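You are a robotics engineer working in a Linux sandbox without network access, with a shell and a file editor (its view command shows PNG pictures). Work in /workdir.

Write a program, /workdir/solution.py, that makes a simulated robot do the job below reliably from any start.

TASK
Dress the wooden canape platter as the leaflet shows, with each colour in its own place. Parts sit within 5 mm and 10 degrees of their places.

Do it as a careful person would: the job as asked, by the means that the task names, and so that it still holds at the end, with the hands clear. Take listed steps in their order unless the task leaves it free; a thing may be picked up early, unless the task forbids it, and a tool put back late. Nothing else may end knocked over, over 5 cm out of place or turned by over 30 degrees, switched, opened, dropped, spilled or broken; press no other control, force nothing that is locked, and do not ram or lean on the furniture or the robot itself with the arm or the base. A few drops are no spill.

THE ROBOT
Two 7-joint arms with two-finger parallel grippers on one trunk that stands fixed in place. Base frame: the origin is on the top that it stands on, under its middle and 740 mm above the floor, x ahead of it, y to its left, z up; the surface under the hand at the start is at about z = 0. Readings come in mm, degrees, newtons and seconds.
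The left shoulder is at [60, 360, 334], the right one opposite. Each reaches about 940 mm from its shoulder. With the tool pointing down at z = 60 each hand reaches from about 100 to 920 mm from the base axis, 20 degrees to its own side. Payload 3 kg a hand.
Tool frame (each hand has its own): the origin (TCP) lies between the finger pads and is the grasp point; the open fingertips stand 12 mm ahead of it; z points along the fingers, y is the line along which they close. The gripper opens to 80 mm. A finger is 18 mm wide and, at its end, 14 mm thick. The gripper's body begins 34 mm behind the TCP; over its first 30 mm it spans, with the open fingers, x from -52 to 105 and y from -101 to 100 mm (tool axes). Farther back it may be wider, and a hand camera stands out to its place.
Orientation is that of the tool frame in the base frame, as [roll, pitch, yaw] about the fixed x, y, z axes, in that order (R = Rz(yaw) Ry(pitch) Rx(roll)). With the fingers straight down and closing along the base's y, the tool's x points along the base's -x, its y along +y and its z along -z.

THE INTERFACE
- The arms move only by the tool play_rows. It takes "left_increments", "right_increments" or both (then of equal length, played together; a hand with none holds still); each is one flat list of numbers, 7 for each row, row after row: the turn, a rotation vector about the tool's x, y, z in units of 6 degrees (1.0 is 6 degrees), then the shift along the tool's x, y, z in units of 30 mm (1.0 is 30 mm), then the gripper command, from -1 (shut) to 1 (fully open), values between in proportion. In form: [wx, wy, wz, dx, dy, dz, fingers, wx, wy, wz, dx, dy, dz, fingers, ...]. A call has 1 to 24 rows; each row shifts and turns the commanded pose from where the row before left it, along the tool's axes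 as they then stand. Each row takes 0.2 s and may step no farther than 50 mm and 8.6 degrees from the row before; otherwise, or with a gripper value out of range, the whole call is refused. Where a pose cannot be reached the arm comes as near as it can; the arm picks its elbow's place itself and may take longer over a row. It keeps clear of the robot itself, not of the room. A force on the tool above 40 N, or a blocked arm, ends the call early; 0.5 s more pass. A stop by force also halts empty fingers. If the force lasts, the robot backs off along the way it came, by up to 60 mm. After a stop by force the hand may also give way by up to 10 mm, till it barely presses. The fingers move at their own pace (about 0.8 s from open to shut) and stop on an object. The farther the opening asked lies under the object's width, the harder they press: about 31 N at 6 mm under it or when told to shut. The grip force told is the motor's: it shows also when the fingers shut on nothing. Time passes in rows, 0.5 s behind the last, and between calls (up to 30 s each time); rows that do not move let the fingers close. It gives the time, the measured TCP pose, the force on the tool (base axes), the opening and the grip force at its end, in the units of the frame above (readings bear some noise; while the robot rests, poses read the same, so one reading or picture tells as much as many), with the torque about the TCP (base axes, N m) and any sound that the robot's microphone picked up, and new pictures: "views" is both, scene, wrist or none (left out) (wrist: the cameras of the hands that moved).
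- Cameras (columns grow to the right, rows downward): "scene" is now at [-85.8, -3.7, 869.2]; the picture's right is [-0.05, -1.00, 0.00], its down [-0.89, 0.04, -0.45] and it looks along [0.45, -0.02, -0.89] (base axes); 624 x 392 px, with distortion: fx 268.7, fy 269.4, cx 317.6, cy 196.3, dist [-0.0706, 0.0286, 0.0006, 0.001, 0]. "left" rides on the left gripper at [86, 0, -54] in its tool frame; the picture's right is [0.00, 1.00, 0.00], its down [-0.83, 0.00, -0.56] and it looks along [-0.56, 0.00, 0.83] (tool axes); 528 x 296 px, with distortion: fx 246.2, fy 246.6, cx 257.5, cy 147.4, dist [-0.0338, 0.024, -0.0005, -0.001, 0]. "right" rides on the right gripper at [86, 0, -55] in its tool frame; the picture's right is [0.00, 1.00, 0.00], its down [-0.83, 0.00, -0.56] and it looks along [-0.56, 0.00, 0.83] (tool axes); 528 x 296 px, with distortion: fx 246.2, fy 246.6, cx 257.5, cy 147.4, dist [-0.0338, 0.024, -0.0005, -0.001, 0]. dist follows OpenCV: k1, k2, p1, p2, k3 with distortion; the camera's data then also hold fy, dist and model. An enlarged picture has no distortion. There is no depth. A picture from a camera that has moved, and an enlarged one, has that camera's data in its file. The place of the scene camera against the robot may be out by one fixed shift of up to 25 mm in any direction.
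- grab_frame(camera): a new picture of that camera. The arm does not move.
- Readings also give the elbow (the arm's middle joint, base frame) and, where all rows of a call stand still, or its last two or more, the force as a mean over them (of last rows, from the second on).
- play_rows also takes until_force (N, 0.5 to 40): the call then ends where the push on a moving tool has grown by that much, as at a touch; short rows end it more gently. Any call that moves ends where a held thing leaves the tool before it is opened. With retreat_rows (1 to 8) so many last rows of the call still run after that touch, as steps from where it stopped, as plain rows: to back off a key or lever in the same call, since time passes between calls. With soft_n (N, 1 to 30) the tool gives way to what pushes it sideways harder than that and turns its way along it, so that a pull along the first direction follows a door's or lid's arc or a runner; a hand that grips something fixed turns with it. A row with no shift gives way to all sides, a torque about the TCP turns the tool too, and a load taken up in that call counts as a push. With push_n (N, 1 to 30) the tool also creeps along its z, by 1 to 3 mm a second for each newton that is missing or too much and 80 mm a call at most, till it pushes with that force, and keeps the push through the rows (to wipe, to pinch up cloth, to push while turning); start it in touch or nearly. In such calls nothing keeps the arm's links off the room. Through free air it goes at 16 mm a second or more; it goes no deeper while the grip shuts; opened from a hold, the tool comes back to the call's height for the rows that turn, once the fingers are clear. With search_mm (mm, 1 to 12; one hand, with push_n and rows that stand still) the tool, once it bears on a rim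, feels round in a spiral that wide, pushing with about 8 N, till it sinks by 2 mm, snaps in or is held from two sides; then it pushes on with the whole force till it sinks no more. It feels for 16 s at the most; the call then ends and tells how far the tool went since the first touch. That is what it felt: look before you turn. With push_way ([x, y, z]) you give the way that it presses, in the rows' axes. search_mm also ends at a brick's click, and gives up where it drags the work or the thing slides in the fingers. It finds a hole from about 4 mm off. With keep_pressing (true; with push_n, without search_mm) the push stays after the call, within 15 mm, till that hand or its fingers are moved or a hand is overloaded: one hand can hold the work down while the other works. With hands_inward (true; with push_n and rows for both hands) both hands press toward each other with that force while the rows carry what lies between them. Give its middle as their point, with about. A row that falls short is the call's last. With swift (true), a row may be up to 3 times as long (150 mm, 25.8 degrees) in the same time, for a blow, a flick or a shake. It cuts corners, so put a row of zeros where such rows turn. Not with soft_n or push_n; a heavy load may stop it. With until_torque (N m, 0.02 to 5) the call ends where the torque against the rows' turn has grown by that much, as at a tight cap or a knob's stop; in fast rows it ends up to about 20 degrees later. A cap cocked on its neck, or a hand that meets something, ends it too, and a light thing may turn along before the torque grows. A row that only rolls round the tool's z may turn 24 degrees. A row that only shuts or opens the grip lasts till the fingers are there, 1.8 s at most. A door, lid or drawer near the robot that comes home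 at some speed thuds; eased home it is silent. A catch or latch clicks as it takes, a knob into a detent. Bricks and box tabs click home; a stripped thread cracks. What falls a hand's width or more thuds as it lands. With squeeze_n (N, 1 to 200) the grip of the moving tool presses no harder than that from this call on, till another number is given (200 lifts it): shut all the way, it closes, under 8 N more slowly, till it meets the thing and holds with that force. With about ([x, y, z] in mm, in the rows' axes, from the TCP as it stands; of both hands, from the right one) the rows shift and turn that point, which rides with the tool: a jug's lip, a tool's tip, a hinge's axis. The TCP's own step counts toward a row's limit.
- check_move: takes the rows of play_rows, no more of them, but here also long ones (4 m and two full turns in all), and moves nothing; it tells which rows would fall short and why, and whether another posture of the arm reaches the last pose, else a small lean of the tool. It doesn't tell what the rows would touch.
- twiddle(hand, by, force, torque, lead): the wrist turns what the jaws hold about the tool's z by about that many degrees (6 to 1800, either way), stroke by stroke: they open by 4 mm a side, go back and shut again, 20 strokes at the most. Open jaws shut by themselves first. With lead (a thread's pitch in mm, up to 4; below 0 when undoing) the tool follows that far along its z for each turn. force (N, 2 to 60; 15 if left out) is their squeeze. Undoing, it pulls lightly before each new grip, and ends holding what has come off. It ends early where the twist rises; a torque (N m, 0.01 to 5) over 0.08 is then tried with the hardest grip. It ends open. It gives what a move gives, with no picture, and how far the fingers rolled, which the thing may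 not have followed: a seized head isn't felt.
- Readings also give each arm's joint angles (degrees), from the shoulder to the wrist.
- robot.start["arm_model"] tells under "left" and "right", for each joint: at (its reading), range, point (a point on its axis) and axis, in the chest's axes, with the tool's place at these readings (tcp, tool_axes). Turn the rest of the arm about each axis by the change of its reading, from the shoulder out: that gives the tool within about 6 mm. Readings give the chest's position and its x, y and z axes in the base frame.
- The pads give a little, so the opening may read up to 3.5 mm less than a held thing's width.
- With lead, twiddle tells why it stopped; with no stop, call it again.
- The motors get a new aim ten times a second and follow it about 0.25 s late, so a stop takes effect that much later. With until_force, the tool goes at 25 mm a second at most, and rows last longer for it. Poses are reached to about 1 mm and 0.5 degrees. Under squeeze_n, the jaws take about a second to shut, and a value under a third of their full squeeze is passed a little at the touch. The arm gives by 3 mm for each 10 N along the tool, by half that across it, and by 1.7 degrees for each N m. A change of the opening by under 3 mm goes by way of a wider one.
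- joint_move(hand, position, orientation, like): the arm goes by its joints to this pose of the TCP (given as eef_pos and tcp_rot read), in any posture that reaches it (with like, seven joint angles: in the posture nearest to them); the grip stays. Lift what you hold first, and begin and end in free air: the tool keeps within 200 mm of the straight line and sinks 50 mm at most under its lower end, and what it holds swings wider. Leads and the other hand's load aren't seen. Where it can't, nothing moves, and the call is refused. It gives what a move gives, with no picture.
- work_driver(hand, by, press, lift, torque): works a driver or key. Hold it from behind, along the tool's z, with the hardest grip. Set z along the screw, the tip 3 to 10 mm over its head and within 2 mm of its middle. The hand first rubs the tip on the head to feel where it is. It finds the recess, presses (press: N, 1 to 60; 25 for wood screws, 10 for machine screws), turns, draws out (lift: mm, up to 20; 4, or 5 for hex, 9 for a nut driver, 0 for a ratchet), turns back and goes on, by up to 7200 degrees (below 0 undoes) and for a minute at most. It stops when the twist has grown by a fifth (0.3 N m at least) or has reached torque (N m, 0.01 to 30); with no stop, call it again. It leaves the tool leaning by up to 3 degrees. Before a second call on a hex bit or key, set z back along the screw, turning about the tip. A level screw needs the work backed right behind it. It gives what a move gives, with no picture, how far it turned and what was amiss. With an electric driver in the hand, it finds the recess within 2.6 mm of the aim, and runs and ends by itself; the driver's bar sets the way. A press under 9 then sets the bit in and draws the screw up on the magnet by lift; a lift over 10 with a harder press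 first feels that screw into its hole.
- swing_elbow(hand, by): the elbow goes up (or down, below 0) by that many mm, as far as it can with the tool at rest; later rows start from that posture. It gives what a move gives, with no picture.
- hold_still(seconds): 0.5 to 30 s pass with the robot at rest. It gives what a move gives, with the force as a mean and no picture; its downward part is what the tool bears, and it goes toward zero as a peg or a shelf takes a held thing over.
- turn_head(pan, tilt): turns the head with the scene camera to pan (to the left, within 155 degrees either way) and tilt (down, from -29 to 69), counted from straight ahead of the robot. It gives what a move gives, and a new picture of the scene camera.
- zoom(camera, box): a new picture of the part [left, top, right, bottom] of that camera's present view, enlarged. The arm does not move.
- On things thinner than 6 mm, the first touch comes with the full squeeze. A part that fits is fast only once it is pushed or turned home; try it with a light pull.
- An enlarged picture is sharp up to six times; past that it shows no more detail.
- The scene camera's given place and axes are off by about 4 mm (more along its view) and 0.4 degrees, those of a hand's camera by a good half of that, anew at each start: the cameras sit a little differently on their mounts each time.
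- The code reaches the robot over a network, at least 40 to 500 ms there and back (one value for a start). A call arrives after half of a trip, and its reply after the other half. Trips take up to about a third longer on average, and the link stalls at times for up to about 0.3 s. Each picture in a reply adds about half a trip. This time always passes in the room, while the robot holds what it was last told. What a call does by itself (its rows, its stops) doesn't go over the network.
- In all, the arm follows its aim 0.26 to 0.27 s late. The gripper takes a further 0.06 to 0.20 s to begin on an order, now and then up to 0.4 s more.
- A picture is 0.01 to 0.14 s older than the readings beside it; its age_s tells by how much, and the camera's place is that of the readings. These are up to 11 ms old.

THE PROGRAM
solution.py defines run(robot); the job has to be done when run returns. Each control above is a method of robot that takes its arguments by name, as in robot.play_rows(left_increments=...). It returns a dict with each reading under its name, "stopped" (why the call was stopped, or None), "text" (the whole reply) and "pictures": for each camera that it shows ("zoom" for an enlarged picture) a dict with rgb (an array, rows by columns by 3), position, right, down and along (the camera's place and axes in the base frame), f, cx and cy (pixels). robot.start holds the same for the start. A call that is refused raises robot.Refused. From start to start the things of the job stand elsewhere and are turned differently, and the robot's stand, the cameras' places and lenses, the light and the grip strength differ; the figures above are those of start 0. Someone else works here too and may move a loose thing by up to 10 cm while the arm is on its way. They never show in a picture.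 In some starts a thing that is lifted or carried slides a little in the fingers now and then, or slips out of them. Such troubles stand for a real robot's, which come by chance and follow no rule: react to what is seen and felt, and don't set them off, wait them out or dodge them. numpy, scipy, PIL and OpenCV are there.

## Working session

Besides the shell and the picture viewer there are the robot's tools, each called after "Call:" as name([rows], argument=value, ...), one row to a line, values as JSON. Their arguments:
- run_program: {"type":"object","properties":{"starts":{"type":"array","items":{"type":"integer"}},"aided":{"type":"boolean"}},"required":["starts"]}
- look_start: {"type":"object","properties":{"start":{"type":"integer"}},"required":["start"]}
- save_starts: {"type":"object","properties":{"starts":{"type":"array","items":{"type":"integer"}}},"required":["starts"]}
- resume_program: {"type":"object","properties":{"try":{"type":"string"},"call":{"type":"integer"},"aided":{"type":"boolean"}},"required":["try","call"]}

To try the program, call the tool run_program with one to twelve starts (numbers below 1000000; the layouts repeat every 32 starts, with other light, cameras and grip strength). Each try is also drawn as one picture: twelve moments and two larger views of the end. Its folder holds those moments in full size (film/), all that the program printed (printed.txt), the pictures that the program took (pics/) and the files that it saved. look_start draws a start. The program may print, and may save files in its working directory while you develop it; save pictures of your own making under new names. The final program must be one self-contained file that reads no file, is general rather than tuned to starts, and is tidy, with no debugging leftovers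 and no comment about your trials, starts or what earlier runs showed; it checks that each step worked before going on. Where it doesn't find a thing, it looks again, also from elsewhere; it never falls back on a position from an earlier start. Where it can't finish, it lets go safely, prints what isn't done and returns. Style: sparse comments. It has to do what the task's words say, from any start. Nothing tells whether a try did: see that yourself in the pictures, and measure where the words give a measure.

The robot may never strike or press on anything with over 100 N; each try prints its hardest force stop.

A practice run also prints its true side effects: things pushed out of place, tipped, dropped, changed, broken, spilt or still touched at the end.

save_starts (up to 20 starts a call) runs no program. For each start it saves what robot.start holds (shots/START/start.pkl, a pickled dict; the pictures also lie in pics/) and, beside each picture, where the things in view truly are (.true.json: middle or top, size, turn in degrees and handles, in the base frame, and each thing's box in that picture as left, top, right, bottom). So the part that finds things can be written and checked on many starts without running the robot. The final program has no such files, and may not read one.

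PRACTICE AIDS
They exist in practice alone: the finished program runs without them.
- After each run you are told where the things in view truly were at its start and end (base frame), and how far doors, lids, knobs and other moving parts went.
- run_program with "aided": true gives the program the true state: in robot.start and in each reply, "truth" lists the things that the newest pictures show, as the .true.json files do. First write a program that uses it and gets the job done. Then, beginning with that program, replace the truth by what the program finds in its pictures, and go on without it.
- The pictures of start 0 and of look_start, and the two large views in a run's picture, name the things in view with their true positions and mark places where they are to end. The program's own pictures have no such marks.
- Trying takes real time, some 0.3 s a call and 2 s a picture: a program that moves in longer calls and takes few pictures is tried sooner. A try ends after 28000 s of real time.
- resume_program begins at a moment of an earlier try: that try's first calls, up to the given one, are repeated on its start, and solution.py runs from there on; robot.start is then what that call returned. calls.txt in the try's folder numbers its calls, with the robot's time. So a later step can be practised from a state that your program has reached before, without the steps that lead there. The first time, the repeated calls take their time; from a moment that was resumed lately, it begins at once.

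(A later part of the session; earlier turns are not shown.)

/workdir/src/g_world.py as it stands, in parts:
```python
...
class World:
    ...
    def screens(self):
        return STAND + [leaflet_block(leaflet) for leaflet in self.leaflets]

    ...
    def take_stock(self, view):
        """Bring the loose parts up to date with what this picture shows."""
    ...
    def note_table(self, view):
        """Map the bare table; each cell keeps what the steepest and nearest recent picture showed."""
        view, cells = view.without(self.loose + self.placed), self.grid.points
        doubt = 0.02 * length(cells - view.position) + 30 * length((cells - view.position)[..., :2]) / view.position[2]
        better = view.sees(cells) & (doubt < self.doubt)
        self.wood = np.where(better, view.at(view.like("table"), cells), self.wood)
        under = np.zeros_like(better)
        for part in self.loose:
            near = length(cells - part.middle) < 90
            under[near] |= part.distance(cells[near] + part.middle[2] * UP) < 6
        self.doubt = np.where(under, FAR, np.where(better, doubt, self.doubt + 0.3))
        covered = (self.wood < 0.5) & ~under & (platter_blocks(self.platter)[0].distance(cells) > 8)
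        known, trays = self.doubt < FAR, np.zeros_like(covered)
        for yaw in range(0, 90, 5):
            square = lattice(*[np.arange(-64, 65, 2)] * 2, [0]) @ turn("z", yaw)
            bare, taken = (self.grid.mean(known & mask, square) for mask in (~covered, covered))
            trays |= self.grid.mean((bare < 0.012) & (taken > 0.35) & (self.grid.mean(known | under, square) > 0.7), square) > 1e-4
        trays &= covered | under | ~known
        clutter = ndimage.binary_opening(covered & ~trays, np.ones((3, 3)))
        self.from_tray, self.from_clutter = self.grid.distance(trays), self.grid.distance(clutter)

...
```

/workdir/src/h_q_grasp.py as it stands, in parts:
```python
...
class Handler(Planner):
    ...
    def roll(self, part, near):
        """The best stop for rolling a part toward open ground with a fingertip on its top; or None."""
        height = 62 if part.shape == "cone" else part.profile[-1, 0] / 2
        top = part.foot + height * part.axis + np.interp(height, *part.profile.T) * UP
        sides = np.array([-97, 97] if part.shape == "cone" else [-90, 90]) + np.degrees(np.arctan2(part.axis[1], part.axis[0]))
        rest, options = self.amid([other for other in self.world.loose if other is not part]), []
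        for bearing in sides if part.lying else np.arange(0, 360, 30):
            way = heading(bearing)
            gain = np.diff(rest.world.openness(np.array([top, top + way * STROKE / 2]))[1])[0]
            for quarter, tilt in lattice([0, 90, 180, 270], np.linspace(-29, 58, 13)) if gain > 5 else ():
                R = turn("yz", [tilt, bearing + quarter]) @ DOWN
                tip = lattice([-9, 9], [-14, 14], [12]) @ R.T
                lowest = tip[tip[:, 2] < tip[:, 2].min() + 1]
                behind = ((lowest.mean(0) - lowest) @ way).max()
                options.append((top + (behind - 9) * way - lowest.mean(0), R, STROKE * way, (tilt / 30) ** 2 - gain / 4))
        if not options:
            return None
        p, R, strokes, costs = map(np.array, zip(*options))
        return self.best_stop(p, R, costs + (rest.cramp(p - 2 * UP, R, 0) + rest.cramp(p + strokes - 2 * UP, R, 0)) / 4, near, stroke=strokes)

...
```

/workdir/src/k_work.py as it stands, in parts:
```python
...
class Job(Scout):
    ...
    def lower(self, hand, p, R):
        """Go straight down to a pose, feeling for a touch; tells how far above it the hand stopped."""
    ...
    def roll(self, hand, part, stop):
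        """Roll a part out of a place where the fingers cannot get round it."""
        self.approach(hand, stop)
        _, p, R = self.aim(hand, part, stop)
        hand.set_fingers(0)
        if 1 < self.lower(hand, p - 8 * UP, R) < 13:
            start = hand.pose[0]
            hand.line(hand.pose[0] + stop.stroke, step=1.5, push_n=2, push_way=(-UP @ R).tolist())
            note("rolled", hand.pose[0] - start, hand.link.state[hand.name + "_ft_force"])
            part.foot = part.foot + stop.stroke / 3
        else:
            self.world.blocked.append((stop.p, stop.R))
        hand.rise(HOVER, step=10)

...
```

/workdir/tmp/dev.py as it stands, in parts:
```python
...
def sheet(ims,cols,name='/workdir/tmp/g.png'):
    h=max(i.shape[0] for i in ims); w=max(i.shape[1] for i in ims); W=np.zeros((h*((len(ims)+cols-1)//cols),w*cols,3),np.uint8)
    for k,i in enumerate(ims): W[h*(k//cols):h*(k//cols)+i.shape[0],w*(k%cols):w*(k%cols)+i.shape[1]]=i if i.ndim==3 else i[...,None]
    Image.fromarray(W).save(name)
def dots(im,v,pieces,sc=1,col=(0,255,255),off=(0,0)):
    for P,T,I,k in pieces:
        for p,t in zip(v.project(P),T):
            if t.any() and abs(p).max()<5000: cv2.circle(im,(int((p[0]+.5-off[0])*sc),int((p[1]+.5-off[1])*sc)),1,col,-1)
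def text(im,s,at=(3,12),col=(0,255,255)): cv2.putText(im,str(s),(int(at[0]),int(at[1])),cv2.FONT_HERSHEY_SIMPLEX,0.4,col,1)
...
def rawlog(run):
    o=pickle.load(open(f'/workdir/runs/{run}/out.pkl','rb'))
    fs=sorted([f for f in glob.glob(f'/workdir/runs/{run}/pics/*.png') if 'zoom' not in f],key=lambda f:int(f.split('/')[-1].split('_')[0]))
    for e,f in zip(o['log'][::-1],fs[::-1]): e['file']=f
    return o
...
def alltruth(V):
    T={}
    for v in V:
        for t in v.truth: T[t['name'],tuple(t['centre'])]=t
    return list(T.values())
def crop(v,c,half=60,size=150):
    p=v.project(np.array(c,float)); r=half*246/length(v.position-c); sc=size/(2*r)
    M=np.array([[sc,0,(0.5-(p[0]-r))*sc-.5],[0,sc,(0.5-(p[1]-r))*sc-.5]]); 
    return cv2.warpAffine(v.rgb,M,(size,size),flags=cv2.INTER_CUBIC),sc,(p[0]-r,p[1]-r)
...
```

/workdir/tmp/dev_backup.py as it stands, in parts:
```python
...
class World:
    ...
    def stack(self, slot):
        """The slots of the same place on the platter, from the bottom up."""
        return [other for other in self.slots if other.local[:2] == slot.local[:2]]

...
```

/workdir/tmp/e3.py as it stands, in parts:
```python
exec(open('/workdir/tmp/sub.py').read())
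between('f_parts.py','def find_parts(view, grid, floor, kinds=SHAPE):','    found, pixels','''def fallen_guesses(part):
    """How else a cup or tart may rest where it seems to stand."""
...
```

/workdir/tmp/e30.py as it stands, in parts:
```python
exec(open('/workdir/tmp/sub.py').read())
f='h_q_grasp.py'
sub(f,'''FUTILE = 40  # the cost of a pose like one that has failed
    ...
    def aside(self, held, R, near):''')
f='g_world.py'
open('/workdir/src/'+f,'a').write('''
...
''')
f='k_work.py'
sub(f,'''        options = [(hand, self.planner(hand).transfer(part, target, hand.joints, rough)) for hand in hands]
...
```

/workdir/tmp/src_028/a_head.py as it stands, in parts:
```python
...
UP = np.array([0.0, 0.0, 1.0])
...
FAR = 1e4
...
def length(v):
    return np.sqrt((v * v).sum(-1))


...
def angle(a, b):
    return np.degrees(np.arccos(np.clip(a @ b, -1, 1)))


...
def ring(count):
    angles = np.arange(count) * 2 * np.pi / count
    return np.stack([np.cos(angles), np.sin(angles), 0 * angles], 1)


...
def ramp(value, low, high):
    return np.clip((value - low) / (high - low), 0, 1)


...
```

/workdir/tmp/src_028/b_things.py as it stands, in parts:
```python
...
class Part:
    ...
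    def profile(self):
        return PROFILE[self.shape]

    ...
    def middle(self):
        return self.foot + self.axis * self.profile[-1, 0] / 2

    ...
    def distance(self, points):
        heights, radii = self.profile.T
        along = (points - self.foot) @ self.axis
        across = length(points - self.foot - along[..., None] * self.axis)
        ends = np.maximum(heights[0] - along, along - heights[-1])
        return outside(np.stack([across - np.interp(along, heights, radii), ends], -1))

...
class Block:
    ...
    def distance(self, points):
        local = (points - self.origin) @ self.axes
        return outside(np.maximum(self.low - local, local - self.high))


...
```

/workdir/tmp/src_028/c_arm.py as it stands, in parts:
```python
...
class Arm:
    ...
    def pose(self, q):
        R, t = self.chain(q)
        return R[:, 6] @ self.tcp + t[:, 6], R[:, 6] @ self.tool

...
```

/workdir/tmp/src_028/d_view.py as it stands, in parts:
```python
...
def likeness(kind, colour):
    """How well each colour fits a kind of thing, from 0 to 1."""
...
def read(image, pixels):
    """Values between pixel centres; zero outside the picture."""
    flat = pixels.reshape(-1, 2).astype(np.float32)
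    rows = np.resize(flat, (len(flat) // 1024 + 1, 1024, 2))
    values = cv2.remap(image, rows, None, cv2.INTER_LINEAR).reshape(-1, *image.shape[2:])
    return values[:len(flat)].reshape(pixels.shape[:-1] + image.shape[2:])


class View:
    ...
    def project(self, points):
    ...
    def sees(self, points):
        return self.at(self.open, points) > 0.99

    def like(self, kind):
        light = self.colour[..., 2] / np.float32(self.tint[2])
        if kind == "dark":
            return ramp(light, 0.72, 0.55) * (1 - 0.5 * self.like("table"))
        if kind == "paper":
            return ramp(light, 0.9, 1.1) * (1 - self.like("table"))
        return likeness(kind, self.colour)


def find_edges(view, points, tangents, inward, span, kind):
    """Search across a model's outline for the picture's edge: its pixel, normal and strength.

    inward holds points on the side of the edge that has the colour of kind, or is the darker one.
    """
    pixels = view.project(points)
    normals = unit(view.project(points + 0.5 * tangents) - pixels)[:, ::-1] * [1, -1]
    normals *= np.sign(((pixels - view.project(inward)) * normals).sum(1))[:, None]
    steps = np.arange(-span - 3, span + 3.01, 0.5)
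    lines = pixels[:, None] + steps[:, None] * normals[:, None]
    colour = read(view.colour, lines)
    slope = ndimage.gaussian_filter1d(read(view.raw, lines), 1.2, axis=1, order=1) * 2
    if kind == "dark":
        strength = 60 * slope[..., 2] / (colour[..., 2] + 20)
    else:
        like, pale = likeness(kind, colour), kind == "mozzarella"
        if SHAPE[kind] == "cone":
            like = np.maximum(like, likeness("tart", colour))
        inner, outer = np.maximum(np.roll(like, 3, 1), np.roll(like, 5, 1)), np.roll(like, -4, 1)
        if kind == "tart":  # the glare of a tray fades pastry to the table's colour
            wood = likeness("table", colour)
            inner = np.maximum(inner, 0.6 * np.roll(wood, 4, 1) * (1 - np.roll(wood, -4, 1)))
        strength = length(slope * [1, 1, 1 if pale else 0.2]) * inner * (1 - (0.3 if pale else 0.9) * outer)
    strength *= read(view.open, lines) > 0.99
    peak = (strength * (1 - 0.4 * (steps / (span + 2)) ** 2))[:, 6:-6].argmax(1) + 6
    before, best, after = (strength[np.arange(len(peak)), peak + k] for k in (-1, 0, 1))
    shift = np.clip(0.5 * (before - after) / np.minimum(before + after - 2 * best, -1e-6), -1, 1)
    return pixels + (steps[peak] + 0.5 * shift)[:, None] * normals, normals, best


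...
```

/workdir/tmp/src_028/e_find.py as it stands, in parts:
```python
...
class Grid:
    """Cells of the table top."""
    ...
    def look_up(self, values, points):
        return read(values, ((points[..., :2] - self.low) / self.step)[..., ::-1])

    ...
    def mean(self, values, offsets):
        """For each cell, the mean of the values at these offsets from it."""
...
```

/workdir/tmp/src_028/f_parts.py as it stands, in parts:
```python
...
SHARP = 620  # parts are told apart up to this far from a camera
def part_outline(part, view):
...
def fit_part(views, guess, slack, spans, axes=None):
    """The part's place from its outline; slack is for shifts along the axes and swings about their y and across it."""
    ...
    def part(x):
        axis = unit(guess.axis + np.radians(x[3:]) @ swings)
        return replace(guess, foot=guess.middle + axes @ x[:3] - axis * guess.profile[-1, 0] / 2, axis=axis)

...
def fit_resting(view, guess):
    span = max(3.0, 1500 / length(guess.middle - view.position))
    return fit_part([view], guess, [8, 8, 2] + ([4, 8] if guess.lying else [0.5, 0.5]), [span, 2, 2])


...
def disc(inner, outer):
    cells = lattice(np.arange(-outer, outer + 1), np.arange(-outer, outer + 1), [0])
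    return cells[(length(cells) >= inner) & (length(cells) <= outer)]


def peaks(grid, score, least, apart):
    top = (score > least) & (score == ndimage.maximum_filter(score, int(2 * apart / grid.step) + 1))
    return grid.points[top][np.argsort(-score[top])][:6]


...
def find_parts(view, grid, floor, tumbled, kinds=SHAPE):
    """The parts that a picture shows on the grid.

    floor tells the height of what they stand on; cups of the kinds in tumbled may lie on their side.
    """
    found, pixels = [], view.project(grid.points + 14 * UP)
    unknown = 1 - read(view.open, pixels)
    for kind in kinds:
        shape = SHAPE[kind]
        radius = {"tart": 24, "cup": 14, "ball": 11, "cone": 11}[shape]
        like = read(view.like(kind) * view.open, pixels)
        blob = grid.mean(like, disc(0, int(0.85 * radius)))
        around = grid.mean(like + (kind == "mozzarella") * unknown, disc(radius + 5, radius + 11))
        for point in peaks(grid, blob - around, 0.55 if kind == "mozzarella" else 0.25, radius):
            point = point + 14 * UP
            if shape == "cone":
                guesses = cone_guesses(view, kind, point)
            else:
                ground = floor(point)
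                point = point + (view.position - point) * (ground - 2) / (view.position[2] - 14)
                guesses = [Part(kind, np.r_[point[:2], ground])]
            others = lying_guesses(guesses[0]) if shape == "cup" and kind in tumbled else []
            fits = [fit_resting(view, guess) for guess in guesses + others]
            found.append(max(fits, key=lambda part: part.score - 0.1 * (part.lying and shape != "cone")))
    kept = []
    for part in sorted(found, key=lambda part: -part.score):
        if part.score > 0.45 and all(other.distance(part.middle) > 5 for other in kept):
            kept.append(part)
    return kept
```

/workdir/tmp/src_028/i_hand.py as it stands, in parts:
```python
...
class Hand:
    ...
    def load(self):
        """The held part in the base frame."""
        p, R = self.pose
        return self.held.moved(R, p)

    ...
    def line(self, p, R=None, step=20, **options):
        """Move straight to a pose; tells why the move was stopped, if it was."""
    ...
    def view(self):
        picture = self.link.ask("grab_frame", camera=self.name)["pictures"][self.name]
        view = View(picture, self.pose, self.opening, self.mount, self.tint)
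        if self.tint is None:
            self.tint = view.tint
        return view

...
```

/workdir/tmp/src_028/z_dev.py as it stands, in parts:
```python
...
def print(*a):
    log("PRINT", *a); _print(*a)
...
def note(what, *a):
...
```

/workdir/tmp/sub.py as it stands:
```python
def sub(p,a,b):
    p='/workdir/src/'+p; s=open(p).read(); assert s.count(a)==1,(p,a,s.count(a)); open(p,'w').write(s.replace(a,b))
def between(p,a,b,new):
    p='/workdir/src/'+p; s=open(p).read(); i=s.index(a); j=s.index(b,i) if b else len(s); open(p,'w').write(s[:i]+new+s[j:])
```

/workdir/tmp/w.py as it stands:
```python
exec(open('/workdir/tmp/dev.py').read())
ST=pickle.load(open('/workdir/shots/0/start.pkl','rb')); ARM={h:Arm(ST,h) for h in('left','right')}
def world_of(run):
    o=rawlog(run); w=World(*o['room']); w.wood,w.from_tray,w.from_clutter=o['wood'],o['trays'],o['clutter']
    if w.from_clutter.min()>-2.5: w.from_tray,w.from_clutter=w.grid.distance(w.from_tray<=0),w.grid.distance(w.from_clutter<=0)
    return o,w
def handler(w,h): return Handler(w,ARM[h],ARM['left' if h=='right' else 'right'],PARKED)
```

```bash
cd /workdir; for s in 159 103 152 158 106; do echo "== $s"; python tmp/an.py 030_start$s 4 100 all | cut -c1-150; done
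```

```text
== 159
v5 rather roll None [33 0 0]
v5 plan tomato right [178.3 -369.9 10.6] ((0.0), True, ([-85, 0, -53]), 0)
v6 hover tomato right [179.5 -369.8 10.4] tilt 0.0 s 1.00 err [-0.5 0.2 -0.6] T 0 
v6 lowered [-0.4 -0.6 4] True
v6 rolled [33.5 -0.1 0.3] [-0.6, -0.5, 1.8]
v7 plan tomato left [212.6 -371.3 10.8] ((5.2), True, ([-38, -22, -90]), 47)
v8 hover tomato left [212.5 -370.1 10.7] tilt 0.0 s 1.00 err [-0.5 -0.1 -0.3] T 0 
v8 lowered [1.9 0.3 0.2] False
v8 shut 21.7
v8 aside [370 78.9 18.8]
v8 lowered [0.3 -0.7 2.2] True
v8 PRINT Not done: the platter lacks tart, tart, tart, tart, beetroot, cucumber, beetroot, cucumber, mozzarella, tomato, mozzarella, tomato, salmon, a
v8 real 265 cpu 79 MB 154
== 103
v5 rather roll None [16.5 -28.6 0]
v5 plan tomato right [177.6 -363.8 10.8] ((1.8), True, ([-73, -42, -53]), 0)
v5 REFUSED joint_move w [-4 -2 -1 155 1 75 -8] [8 2 7 168 -14 68 -3] [185 -365 101]
v5 short play_rows right hand out of reach, approached as far as the arm can: row 2 (row 2: the arm would meet the robot's body; short by 10.0 mm and 
v5 PRINT joint_move was refused: it found no way there; nothing moved
v6 rather roll 30.8 [33 0 0]
v6 plan tomato right [177.7 -364.1 10.7] ((0.2), True, ([-85, 0, -53]), 0)
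v7 hover tomato right [178.8 -364.9 10.5] tilt 0.0 s 1.00 err [-0.2 0.1 -0.5] T 0 
v7 lowered [-0.1 -0.3 4.3] True
v7 rolled [33.3 0.2 1.6] [-0.7, -0.7, 1.0]
v8 plan tomato right [208.5 -364.3 10.8] ((8.4), True, ([-51, 61, -60]), 47)
v9 hover tomato right [209.4 -364.5 10.7] tilt 0.0 s 1.00 err [-0.6 0.5 -0.3] T 0 
v9 lowered [0 0.3 0.1] False
v9 shut 22.2
v9 aside [281.1 -484.4 18.9]
v9 lowered [0.8 0.6 2.1] True
v9 PRINT Not done: the platter lacks tart, tart, tart, tart, beetroot, cucumber, beetroot, cucumber, mozzarella, tomato, mozzarella, tomato, salmon, a
v9 real 304 cpu 114 MB 149
== 152
v5 rather roll 69.5 [-7 -32.2 0]
v5 plan salmon right [487.7 175.4 11.9] ((-3.8), True, ([-12, 3, -99]), 0)
v6 hover salmon right [487.8 174.9 11.3] tilt 79.4 yaw -5.1 s 0.98 err [-1.2 -0.1 0.3] T 80 yaw 82.0 
v6 lowered [-0 1.1 7.8] True
v6 rolled [-7.1 -33 -9.9] [-0.4, -0.3, 0.9]
v7 rather roll 67.3 [-5.4 -32.5 0]
v7 plan salmon right [487.6 174 12.1] ((-3.8), True, ([-12, 2, -99]), 0)
v8 hover salmon right [488.2 173.4 11.4] tilt 78.7 yaw -2.2 s 0.98 err [-0.8 -0.6 0.4] T 80 yaw 85.0 
v8 lowered [0.2 -0 7.7] True
v8 rolled [-4.6 -32.3 -6.5] [0.9, -0.6, -0.5]
v9 rather roll 63.3 [-5.8 -32.5 0]
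v9 plan salmon right [487.8 165.2 12.1] ((-3.7), True, ([0, 0, -100]), 0)
v10 hover salmon right [488.2 165.3 11.1] tilt 79.2 yaw -3.2 s 0.98 err [-0.8 0.3 0.1] T 80 yaw 90.0 
v10 lowered [0.1 0.1 9.3] True
v10 rolled [-5.6 -32 -3.1] [-0.1, -0.4, 0.1]
v11 rather roll 29.8 [-11.9 -30.8 0]
v11 plan salmon right [484.4 155.3 11.6] ((-2.8), True, ([0, 0, -100]), 0)
v12 hover salmon right [485 155.3 11.5] tilt 79.4 yaw -14.2 s 0.98 err [-1 0.3 0.5] T 80 yaw 110.0 
v12 lowered [-0.5 -0.1 9.4] True
v12 rolled [-12.1 -30.6 -1.8] [-0.5, 1.3, 2.0]
v13 plan salmon right [479.5 145 11.7] ((22.6), False, ([-10, 9, -99]), 66)
v14 hover salmon right [480.2 145.4 11.8] tilt 79.3 yaw -24.7 s 0.96 err [-0.8 0.4 0.8] T 80 yaw -125.0 
v14 lowered [-1.7 0.2 -0.4] False
v14 shut 32.2
v14 aside [592.2 -441.9 17]
v14 lowered [-0.7 -0.4 2.4] True
v14 PRINT Not done: the platter lacks tart, tart, tart, tart, beetroot, cucumber, beetroot, cucumber, mozzarella, tomato, mozzarella, tomato, salmon, 
v14 real 528 cpu 251 MB 131
== 158
v5 rather roll 98.3 [-7.4 -32.2 0]
v5 plan salmon right [486.7 178.8 12.4] ((-3.1), True, ([0, 0, -100]), 0)
v6 hover salmon right [485.4 178.8 12.6] tilt 78.3 yaw -5.7 s 0.88 
v6 lowered [0.1 1.1 7.7] True
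v6 rolled [-6.1 -32.2 -2] [0.1, -0.4, 0.3]
v7 rather roll 102.2 None
v7 plan salmon right [482.9 168.7 12.3] ((102.2), False, ([-19, 16, -97]), 39)
v8 hover salmon right [482.7 168.5 11.9] tilt 78.0 yaw -16.8 s 0.86 
v8 lowered [0.3 -0.4 18.9] True
v8 lowered [-0 0.4 18.2] True
v8 PRINT the fingers do not get down to the salmon
v9 rather roll 105.3 None
v9 plan salmon right [482.9 168.5 12.3] ((105.3), False, ([-43, 22, -88]), 39)
v10 hover salmon right [482.2 168.5 13.3] tilt 78.0 yaw -17.1 s 0.85 
v10 lowered [-0.3 -0.1 13.2] True
v10 lowered [0.6 -0 -0.7] False
v10 shut 30.7
v10 aside [593.9 -431.4 20.2]
v10 lowered [-0.7 0.1 3] True
v10 PRINT Not done: the platter lacks tart, tart, tart, tart, beetroot, cucumber, beetroot, cucumber, mozzarella, tomato, mozzarella, tomato, salmon, 
v10 real 362 cpu 141 MB 132
== 106
v5 rather roll 73.7 [24.7 -21.8 0]
v5 plan avocado right [547.7 180.6 11.4] ((-0.5), True, ([28, -25, -93]), 0)
v6 hover avocado right [547.2 179.9 11.5] tilt 78.7 yaw -138.2 s 0.85 err [0.2 -0.1 0.5] T 80 yaw -46.0 
v6 lowered [-0.6 0.6 7] True
v6 rolled [24.8 -22 -0.7] [0.6, -0.2, 0.6]
v7 rather roll 104.7 None
v7 plan avocado right [555.2 172.8 10.8] ((104.7), False, ([19, 13, -97]), 49)
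v8 hover avocado right [555.9 173 11] tilt 79.0 yaw -124.9 s 0.92 err [-0.1 -0 -0] T 80 yaw -45.0 
v8 lowered [0.2 0.1 0.9] False
v8 shut 31.8
v8 aside [613.1 -375.4 19.5]
v8 lowered [-0.2 1.4 1.6] False
v8 PRINT Not done: the platter lacks tart, tart, tart, tart, beetroot, cucumber, beetroot, cucumber, mozzarella, tomato, mozzarella, tomato, salmon, a
v8 real 271 cpu 91 MB 132
```

```bash
cd /workdir; cat > tmp/t17.py <<'E'
exec(open('/workdir/tmp/w.py').read())
ims=[]
for run,at,idx in [('030_start106',(547,180),(4,5,7)),('030_start158',(487,179),(4,5,7)),('030_start152',(487,170),(4,5,13))]:
    o,V,w=load(run); at=np.array([*at,0.])
    for v in V[:4]: w.note_table(v)
    for i in range(4,idx[-1]+1):
        if V[i].e['notes']: continue
        w.take_stock(V[i])
        if i not in idx: continue
        g=Grid(at[:2]-100,at[:2]+100,0.8); P=g.points
        im=read(V[i].rgb,V[i].project(P)).copy()
        for lvl,col in((w.from_clutter,(255,0,0)),(w.from_tray,(0,255,0))):
            d=w.grid.look_up(lvl,P); im[np.abs(d)<0.5]=col
        for p in w.loose: im[np.abs(p.distance(P+p.middle[2]*UP))<0.5]=(0,255,255)
        m=np.stack([w.grid.look_up(w.wood,P)*255,V[i].at(V[i].like('table'),P)*255,(w.grid.look_up(w.doubt.astype(np.float32),P)>1000)*255],-1).astype(np.uint8)
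        im=np.ascontiguousarray(im[::-1,::-1]); text(im,f'{run[9:]} v{i} eye {(V[i].position-at).round()}',col=(0,0,255)); ims+=[im,np.ascontiguousarray(m[::-1,::-1])]
sheet(ims,6)
E
python tmp/t17.py
```

```text
(no output)
```

View /workdir/tmp/g.png

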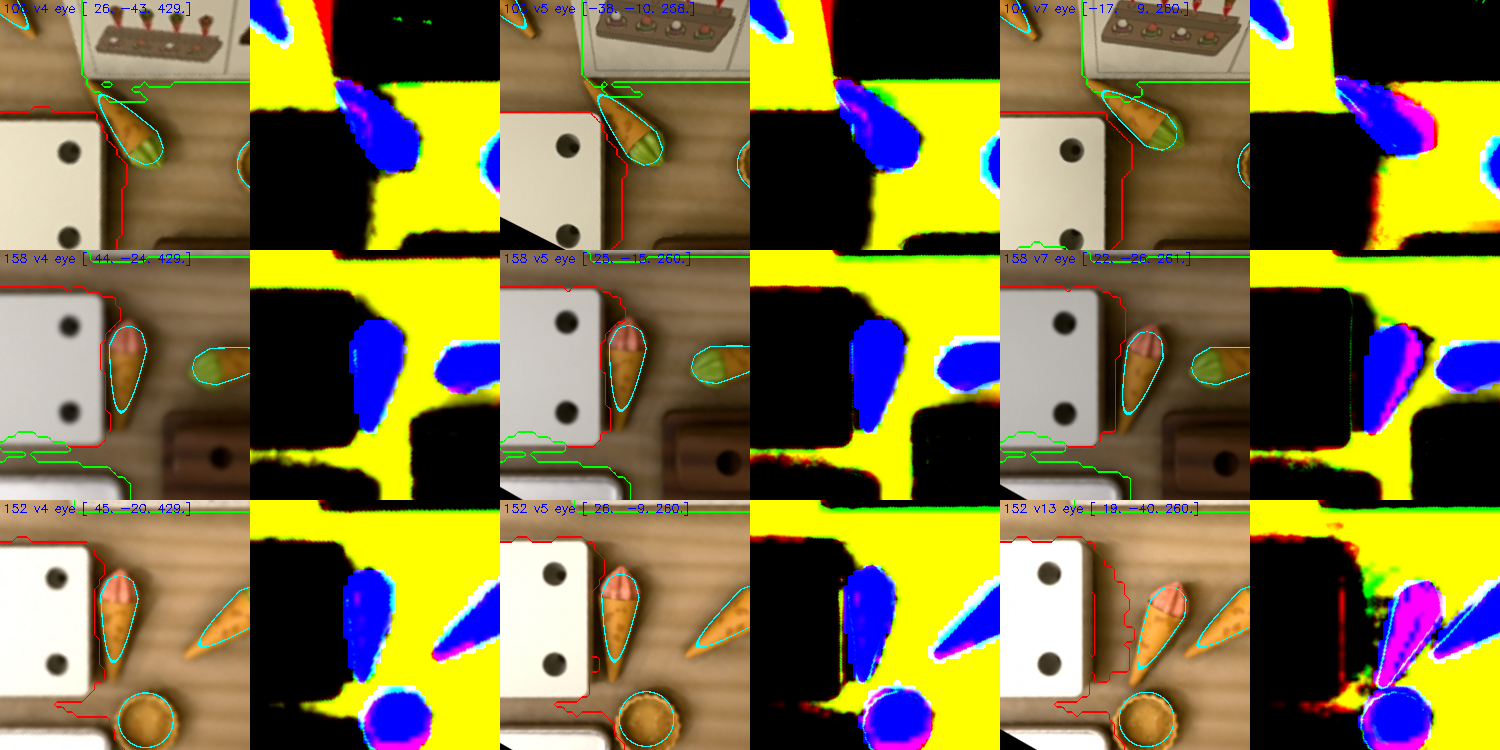

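```bash
cd /workdir; cat > tmp/t18.py <<'E'
exec(open('/workdir/tmp/w.py').read())
ims=[]
def shade(v):
    a,b,l=np.moveaxis(v.raw,-1,0); t=v.tint
    along=(a*t[0]+b*t[1])/(t[0]**2+t[1]**2); across=(b*t[0]-a*t[1])/(t[0]**2+t[1]**2)
    return along/((l+25)/(t[2]+25)),across/((l+25)/(t[2]+25))
for run,i in [('030_start106',7),('030_start158',7),('030_start152',13),('028_start152',80),('028_start149',57),('028_start157',12)]:
    o,V,w=load(run,[i]); v=V[0]; al,ac=shade(v); print(run,v.tint)
    new=ramp(al,0.6,0.8)*ramp(np.abs(ac)/np.maximum(al,.1),0.5,0.35)*ramp(v.raw[...,2]/v.tint[2],1.25,1.05)
    ims+=[v.rgb,np.stack([v.like('table')*255,new*255,0*al],-1).astype(np.uint8),np.stack([np.clip(al*128,0,255),np.clip(128+ac*256,0,255),0*al],-1).astype(np.uint8)]
ims=[cv2.resize(i,None,fx=.8,fy=.8,interpolation=cv2.INTER_AREA) for i in ims]
sheet(ims,3)
E
python tmp/t18.py
```

```text
030_start106 [ 30.44  44.78 115.41]
030_start158 [21.89 27.44 93.44]
030_start152 [ 39.78  48.67 150.56]
028_start152 [ 25.89  40.89 119.22]
028_start149 [22.67 33.89 89.22]
028_start157 [ 27.78  35.44 108.78]
```

View /workdir/tmp/g.png

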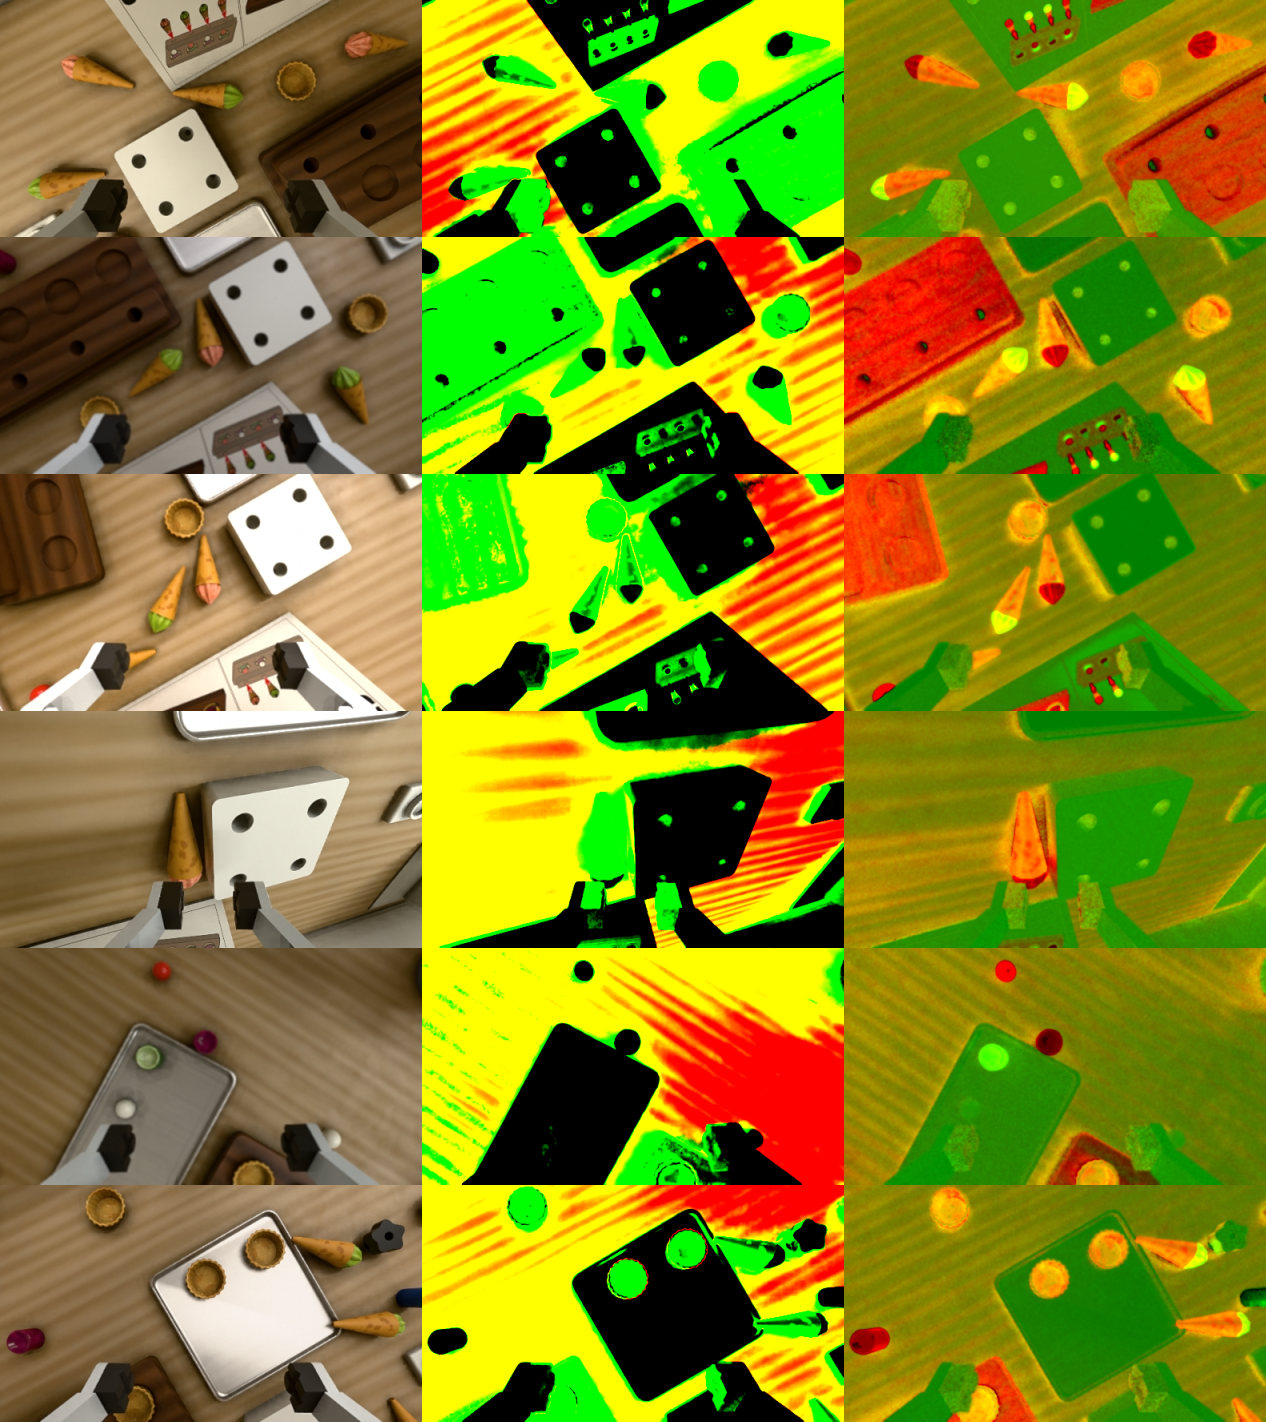

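```bash
cd /workdir; cat > tmp/t19.py <<'E'
exec(open('/workdir/tmp/w.py').read())
run='028_start149'; o,V,w=load(run,range(0,125))
P=np.array([367,-286,15.]); g=Grid(P[:2]-40,P[:2]+40,0.8)
ims=[]
for i,v in enumerate(V):
    if v.sees(P+ring(6)*14).all() and length(v.position-P)<620 and i not in (40,41,45,48,64,65):
        px=v.project(g.points+15*UP); c=read(v.colour,px); r=read(v.raw,px)
        a=read(v.rgb,px).copy(); text(a,f"{i} {length(v.position-P):.0f}",col=(255,0,0))
        b=np.clip((c[...,1]+24)*16,0,255).astype(np.uint8)
        d=np.clip((r[...,1]/(r[...,2]+25))*2000,0,255).astype(np.uint8)
        ims+=[a,b,d]
print(len(ims)//3); sheet(ims[:120],15)
E
python tmp/t19.py
```

```text
31
```

View /workdir/tmp/g.png

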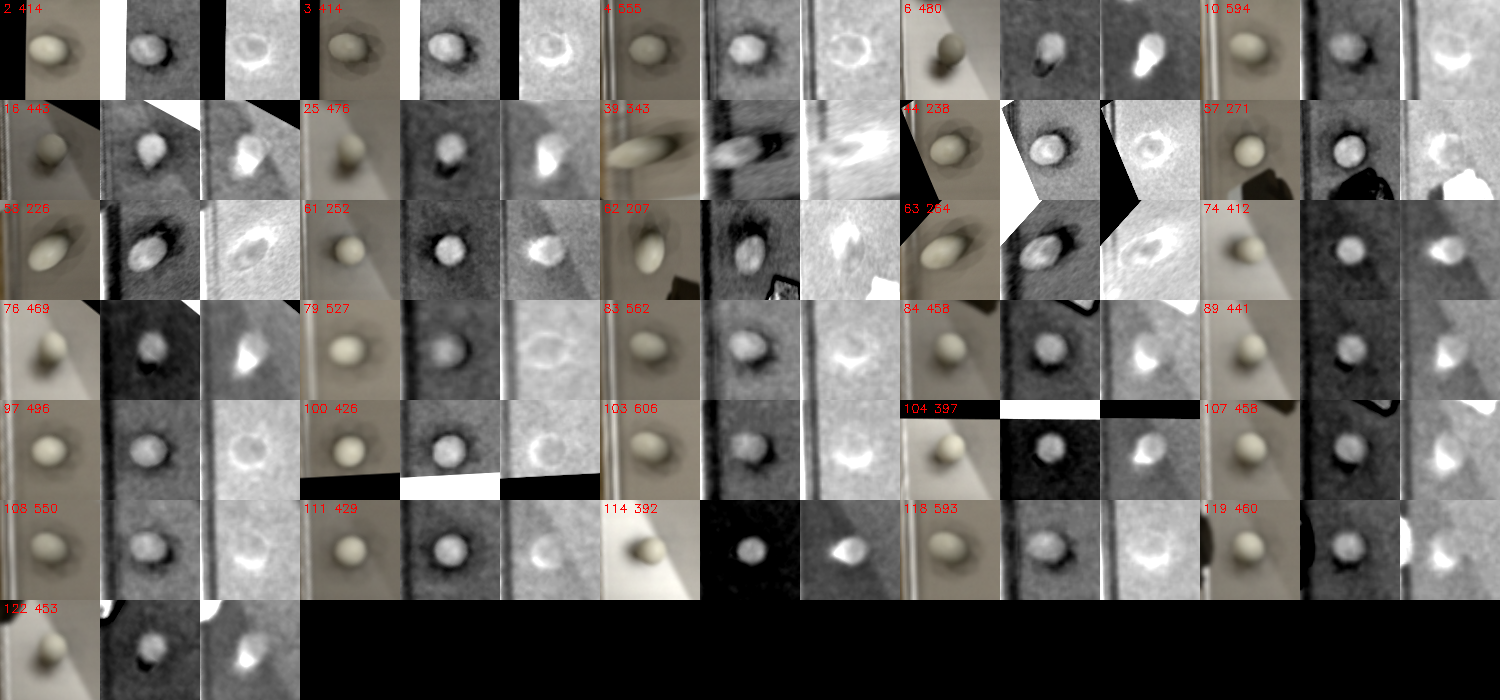

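```bash
cd /workdir; cat > tmp/e31.py <<'E'
exec(open('/workdir/tmp/sub.py').read())
f='d_view.py'
sub(f,'''        return likeness(kind, self.colour)
''','''        if kind == "shaded table":
            tone = (self.raw[..., 0] + 1j * self.raw[..., 1]) / complex(*self.tint[:2]) * (self.tint[2] + 25) / (self.raw[..., 2] + 25)
            return ramp(tone.real, 0.85, 1.05) * ramp(np.abs(np.angle(tone)), 0.45, 0.35) * ramp(light, 1.05, 0.9)
        if kind == "mozzarella on steel":  # it is a little yellower than the tray around it
            yellow = np.clip(4 * self.colour[..., 1] + 200, 0, 255)
            return self.like("mozzarella") * ramp(yellow - cv2.medianBlur(yellow.astype(np.uint8), 41), 6, 16)
        return likeness(kind, self.colour)
''')
sub(f,'''        strength = length(slope * [1, 1, 1 if pale else 0.2]) * inner * (1 - (0.3 if pale else 0.9) * outer)
''','''        strength = length(slope * [1, 1, 1 if pale else 0.2]) * inner * (1 - (KA if pale else 0.9) * outer)
        if pale:
            strength -= KB * inner * outer * ndimage.gaussian_filter1d(colour[..., 1], 1.2, axis=1, order=1)
''')
sub('g_world.py','''view.at(view.like("table"), cells), self.wood)''','''view.at(np.maximum(view.like("table"), view.like("shaded table")), cells), self.wood)''')
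f='f_parts.py'
between(f,'''        like = read(view.like(kind) * view.open, pixels)''','''            point = point + 14 * UP''','''        pale, score = kind == "mozzarella", 0
        for colour in [kind] + ["mozzarella on steel"] * pale:
            like = read(view.like(colour) * view.open, pixels)
            around = grid.mean(like + pale * unknown, disc(radius + 5, radius + 11))
            score = np.maximum(score, grid.mean(like, disc(0, int(0.85 * radius))) - around)
        for point in peaks(grid, score, 0.55 if pale else 0.25, radius):
''')
f='k_work.py'
between(f,'''        if 1 < self.lower(hand, p - 8 * UP, R) < 13:''','''            part.foot = part.foot''','''        if self.lower(hand, p - 8 * UP, R) < 13:
            start = hand.pose[0]
            hand.line(hand.pose[0] - UP)
            note("pressed", hand.pose[0] - start, hand.link.state[hand.name + "_ft_force"])
            hand.line(hand.pose[0] + stop.stroke, step=2, until_force=8)
            note("rolled", hand.pose[0] - start, hand.link.state[hand.name + "_ft_force"])
''')
f='h_q_grasp.py'
sub(f,'''        top = part.foot + height * part.axis + np.interp(height, *part.profile.T) * UP
''','''        radius = np.interp(height, *part.profile.T)
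        top = part.foot + height * part.axis + radius * UP
''')
sub(f,'(behind - 9) * way','(behind + 2 - radius) * way')
E
python tmp/e31.py; cat > tmp/t20.py <<'E'
exec(open('/workdir/tmp/w.py').read())
o,V,w=load('028_start149',range(0,125)); P=np.array([367,-286,15.])
tray=[(v,Part('mozzarella',P-10.5*UP+[1.5,-1.5,0]),P,'r') for v in V if v.sees(P+ring(6)*14).all() and length(v.position-P)<620]
rest=[]
for run in ['028_start150','028_start153','028_start154','028_start155','028_start156','028_start157','028_start128','028_start132']:
    o=rawlog(run); idx=[i for i,e in enumerate(o['log']) if any(n[1]=='mozzarella' for n in e['notes'])]
    for v in load(run,idx)[1]:
        for n in v.e['notes']:
            T=[t['centre'] for t in v.truth if 'mozz' in t['name']]
            if n[1]=='mozzarella' and n[0] in('hover','placed','prior') and T:
                p=Part(n[1],n[2],n[3],hidden_under=40 if n[0]=='placed' else -FAR); t=min(T,key=lambda t:length(p.middle-t))
                if length(p.middle-t)<6: rest.append((v,p,np.array(t),n[0]))
for KA,KB in [(0.3,0),(0.7,3),(0.7,5),(0.85,5),(0.7,8),(1,8)]:
    for name,S in(('tray',tray),('rest',rest)):
        F=[fit_resting(v,p) if k=='r' else fit_part([v],p,[3,3,0.5,.1,.1],[8,4,2]) for v,p,t,k in S]
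        s=np.array([f.score for f in F]); e=np.array([length((f.middle-t)[:2]) for f,(v,p,t,k) in zip(F,S)])
        print(KA,KB,name,len(S),'score',np.percentile(s,[0,10,50]),'err',np.percentile(e,[50,90,100]),end=' | ')
    print()
E
python tmp/t20.py
```

```text
0.3 0 tray 37 score [0.12 0.21 0.4 ] err [ 2.63  5.93 11.73] | 0.3 0 rest 91 score [0.15 0.58 1.  ] err [0.97 1.78 2.58] | 
0.7 3 tray 37 score [0.19 0.31 0.76] err [ 2.52  5.74 13.11] | 0.7 3 rest 91 score [0.07 0.55 1.  ] err [0.97 1.81 2.69] | 
0.7 5 tray 37 score [0.1  0.35 0.66] err [ 2.61  5.65 13.2 ] | 0.7 5 rest 91 score [0.07 0.53 1.  ] err [0.97 1.8  2.66] | 
0.85 5 tray 37 score [0.16 0.31 0.75] err [ 2.46  5.6  12.9 ] | 0.85 5 rest 91 score [0.07 0.53 1.  ] err [0.97 1.8  2.63] | 
0.7 8 tray 37 score [0.19 0.31 0.64] err [ 2.6   5.77 13.33] | 0.7 8 rest 91 score [0.1  0.58 1.  ] err [0.95 1.81 2.61] | 
1 8 tray 37 score [0.19 0.29 0.76] err [ 2.53  5.67 12.58] | 1 8 rest 91 score [0.1  0.48 1.  ] err [0.97 1.81 2.64] | 
```

```bash
cd /workdir; cat > tmp/t21.py <<'E'
exec(open('/workdir/tmp/w.py').read())
o,V,w=load('028_start149',range(0,125)); P=np.array([367,-286,15.])
ims=[]; KA,KB=0.8,4
for i,v in enumerate(V):
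    if v.sees(P+ring(6)*14).all() and length(v.position-P)<480 and i not in (40,41,45,48,64,65):
        f=fit_resting(v,Part('mozzarella',P-10.5*UP+[1.5,-1.5,0]))
        im,sc,off=crop(v,P,36,200); pc=part_outline(f,v); dots(im,v,pc,sc,off=off)
        px,n,st=find_edges(v,*pc[0][:3],2,'mozzarella')
        for p,s,t in zip(px,st,pc[0][1]):
            if t.any(): cv2.circle(im,(int((p[0]+.5-off[0])*sc),int((p[1]+.5-off[1])*sc)),2,(255,0,0) if s<2.5 else (0,0,255),-1)
        text(im,f"{i} {length(v.position-P):.0f} s{f.score:.2f}",col=(255,0,0)); text(im,f"{(f.middle-P).round(1)}",(0,190),(255,0,0)); ims.append(im)
sheet(ims[:24],8)
E
python tmp/t21.py
```

```text
(no output)
```

View /workdir/tmp/g.png

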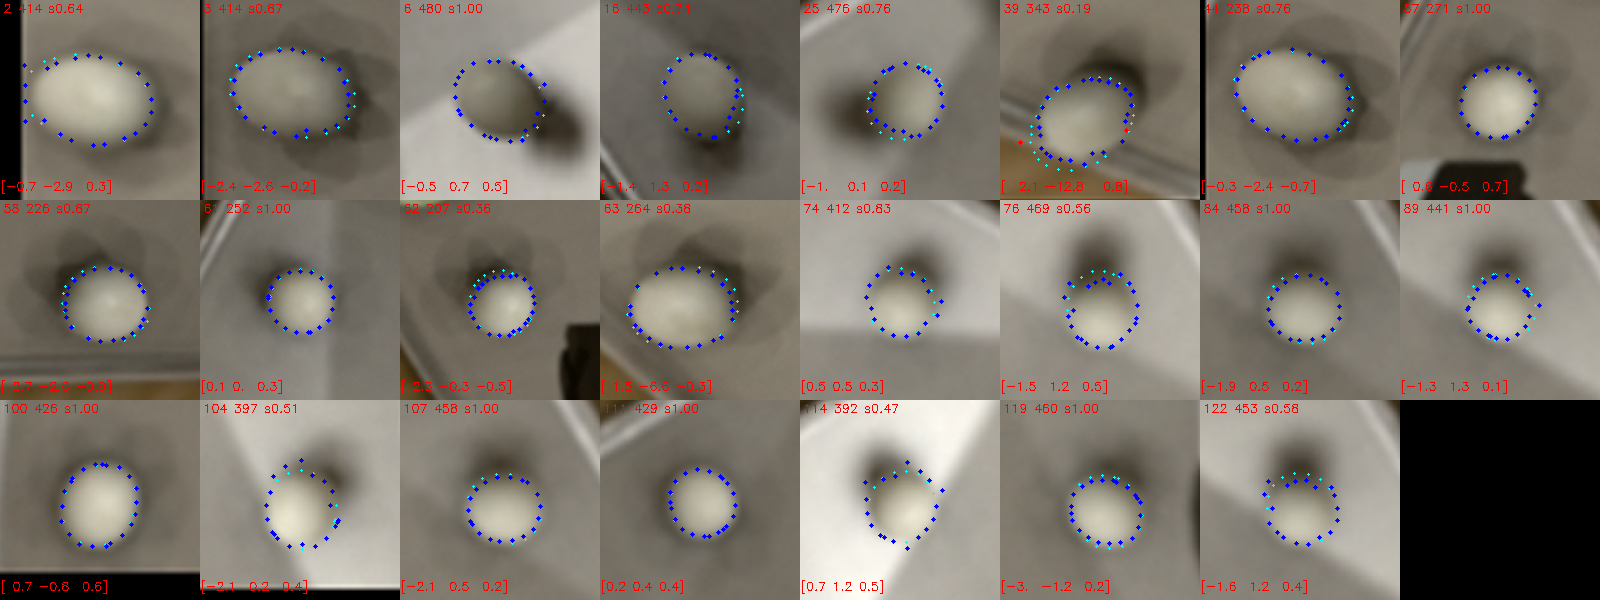

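```bash
cd /workdir; python - <<'E'
exec(open('/workdir/tmp/sub.py').read())
sub('d_view.py','''        strength = length(slope * [1, 1, 1 if pale else 0.2]) * inner * (1 - (KA if pale else 0.9) * outer)
        if pale:
            strength -= KB * inner''','''        strength = length(slope * [1, 1, 1 if pale else 0.2]) * inner * (1 - (0.8 if pale else 0.9) * outer)
        if pale:  # against steel, the edge is where the yellow falls off
            strength -= 4 * inner''')
E
cat > tmp/t22.py <<'E'
exec(open('/workdir/tmp/w.py').read())
ims=[]
for run,rng in [('028_start149',list(range(0,30))+list(range(66,125)))]+[(f'028_start{s}',range(0,26)) for s in (150,152,153,154,155,156,157,158,128,132)]:
    o,V,w=load(run,rng); w.wood,w.from_tray,w.from_clutter=o['wood'],o['trays'],o['clutter']
    T=np.array([t['centre'] for t in alltruth(V) if 'mozz' in t['name']]); hit=seen=fp=0
    for i,v in zip(rng,V):
        if v.e['notes'] or i<2: continue
        grid=Grid(np.maximum(v.position[:2]-520,w.grid.low),np.minimum(v.position[:2]+520,w.grid.points[-1,-1,:2]),2.5)
        F=[p for p in find_parts(v,grid,w.floor,set(),['mozzarella']) if p.seen_from<SHARP and all(s.distance(p.middle)>0 for s in w.screens())]
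        for t in T[T[:,2]<20]:
            if v.sees(t+ring(6)*20).all() and length(v.position-t)<600 and (t[2]>13 or run!='028_start149'):
                seen+=1; hit+=any(length(p.middle-t)<10 for p in F)
        for p in F:
            if length((T-p.middle)[:,:2]).min()>20:
                fp+=1; im=crop(v,p.middle,50,150)[0]; text(im,f'{run[9:]} {i} {p.score:.2f}',col=(255,0,0)); ims.append(im)
    print(run,hit,'/',seen,'fp',fp,flush=True)
if ims: sheet(ims[:30],10)
E
python tmp/t22.py
```

```text
028_start149 20 / 22 fp 1
028_start150 2 / 2 fp 0
028_start152 1 / 1 fp 0
028_start153 5 / 5 fp 0
028_start154 6 / 6 fp 0
028_start155 6 / 6 fp 0
028_start156 5 / 5 fp 1
028_start157 3 / 3 fp 0
028_start158 3 / 3 fp 0
028_start128 4 / 4 fp 0
028_start132 5 / 5 fp 0
```

```bash
cd /workdir; python tmp/t17.py; cp tmp/g.png tmp/g1.png; cat > tmp/t23.py <<'E'
exec(open('/workdir/tmp/w.py').read())
ims=[]
for s in (150,153,154,155,157,159,128,132):
    run=f'028_start{s}'; o,V,w=load(run,range(0,16))
    for i,v in enumerate(V):
        if v.e['notes']: continue
        (w.note_table if i<4 else w.take_stock)(v)
    im=np.stack([(w.from_clutter<0)*255,(w.from_tray<0)*255,w.wood*120],-1).astype(np.uint8)
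    old=cv2.Canny((o['trays']<0).astype(np.uint8)*255,50,100)>0; im[old]=255
    for p in w.loose: im[np.abs(p.distance(w.grid.points+p.middle[2]*UP))<3]=(255,255,0)
    ims.append(cv2.resize(np.ascontiguousarray(im[::-1,::-1][20:200]),None,fx=1.6,fy=1.6,interpolation=cv2.INTER_NEAREST))
sheet(ims,3)
E
python tmp/t23.py
```

```text
(no output)
```

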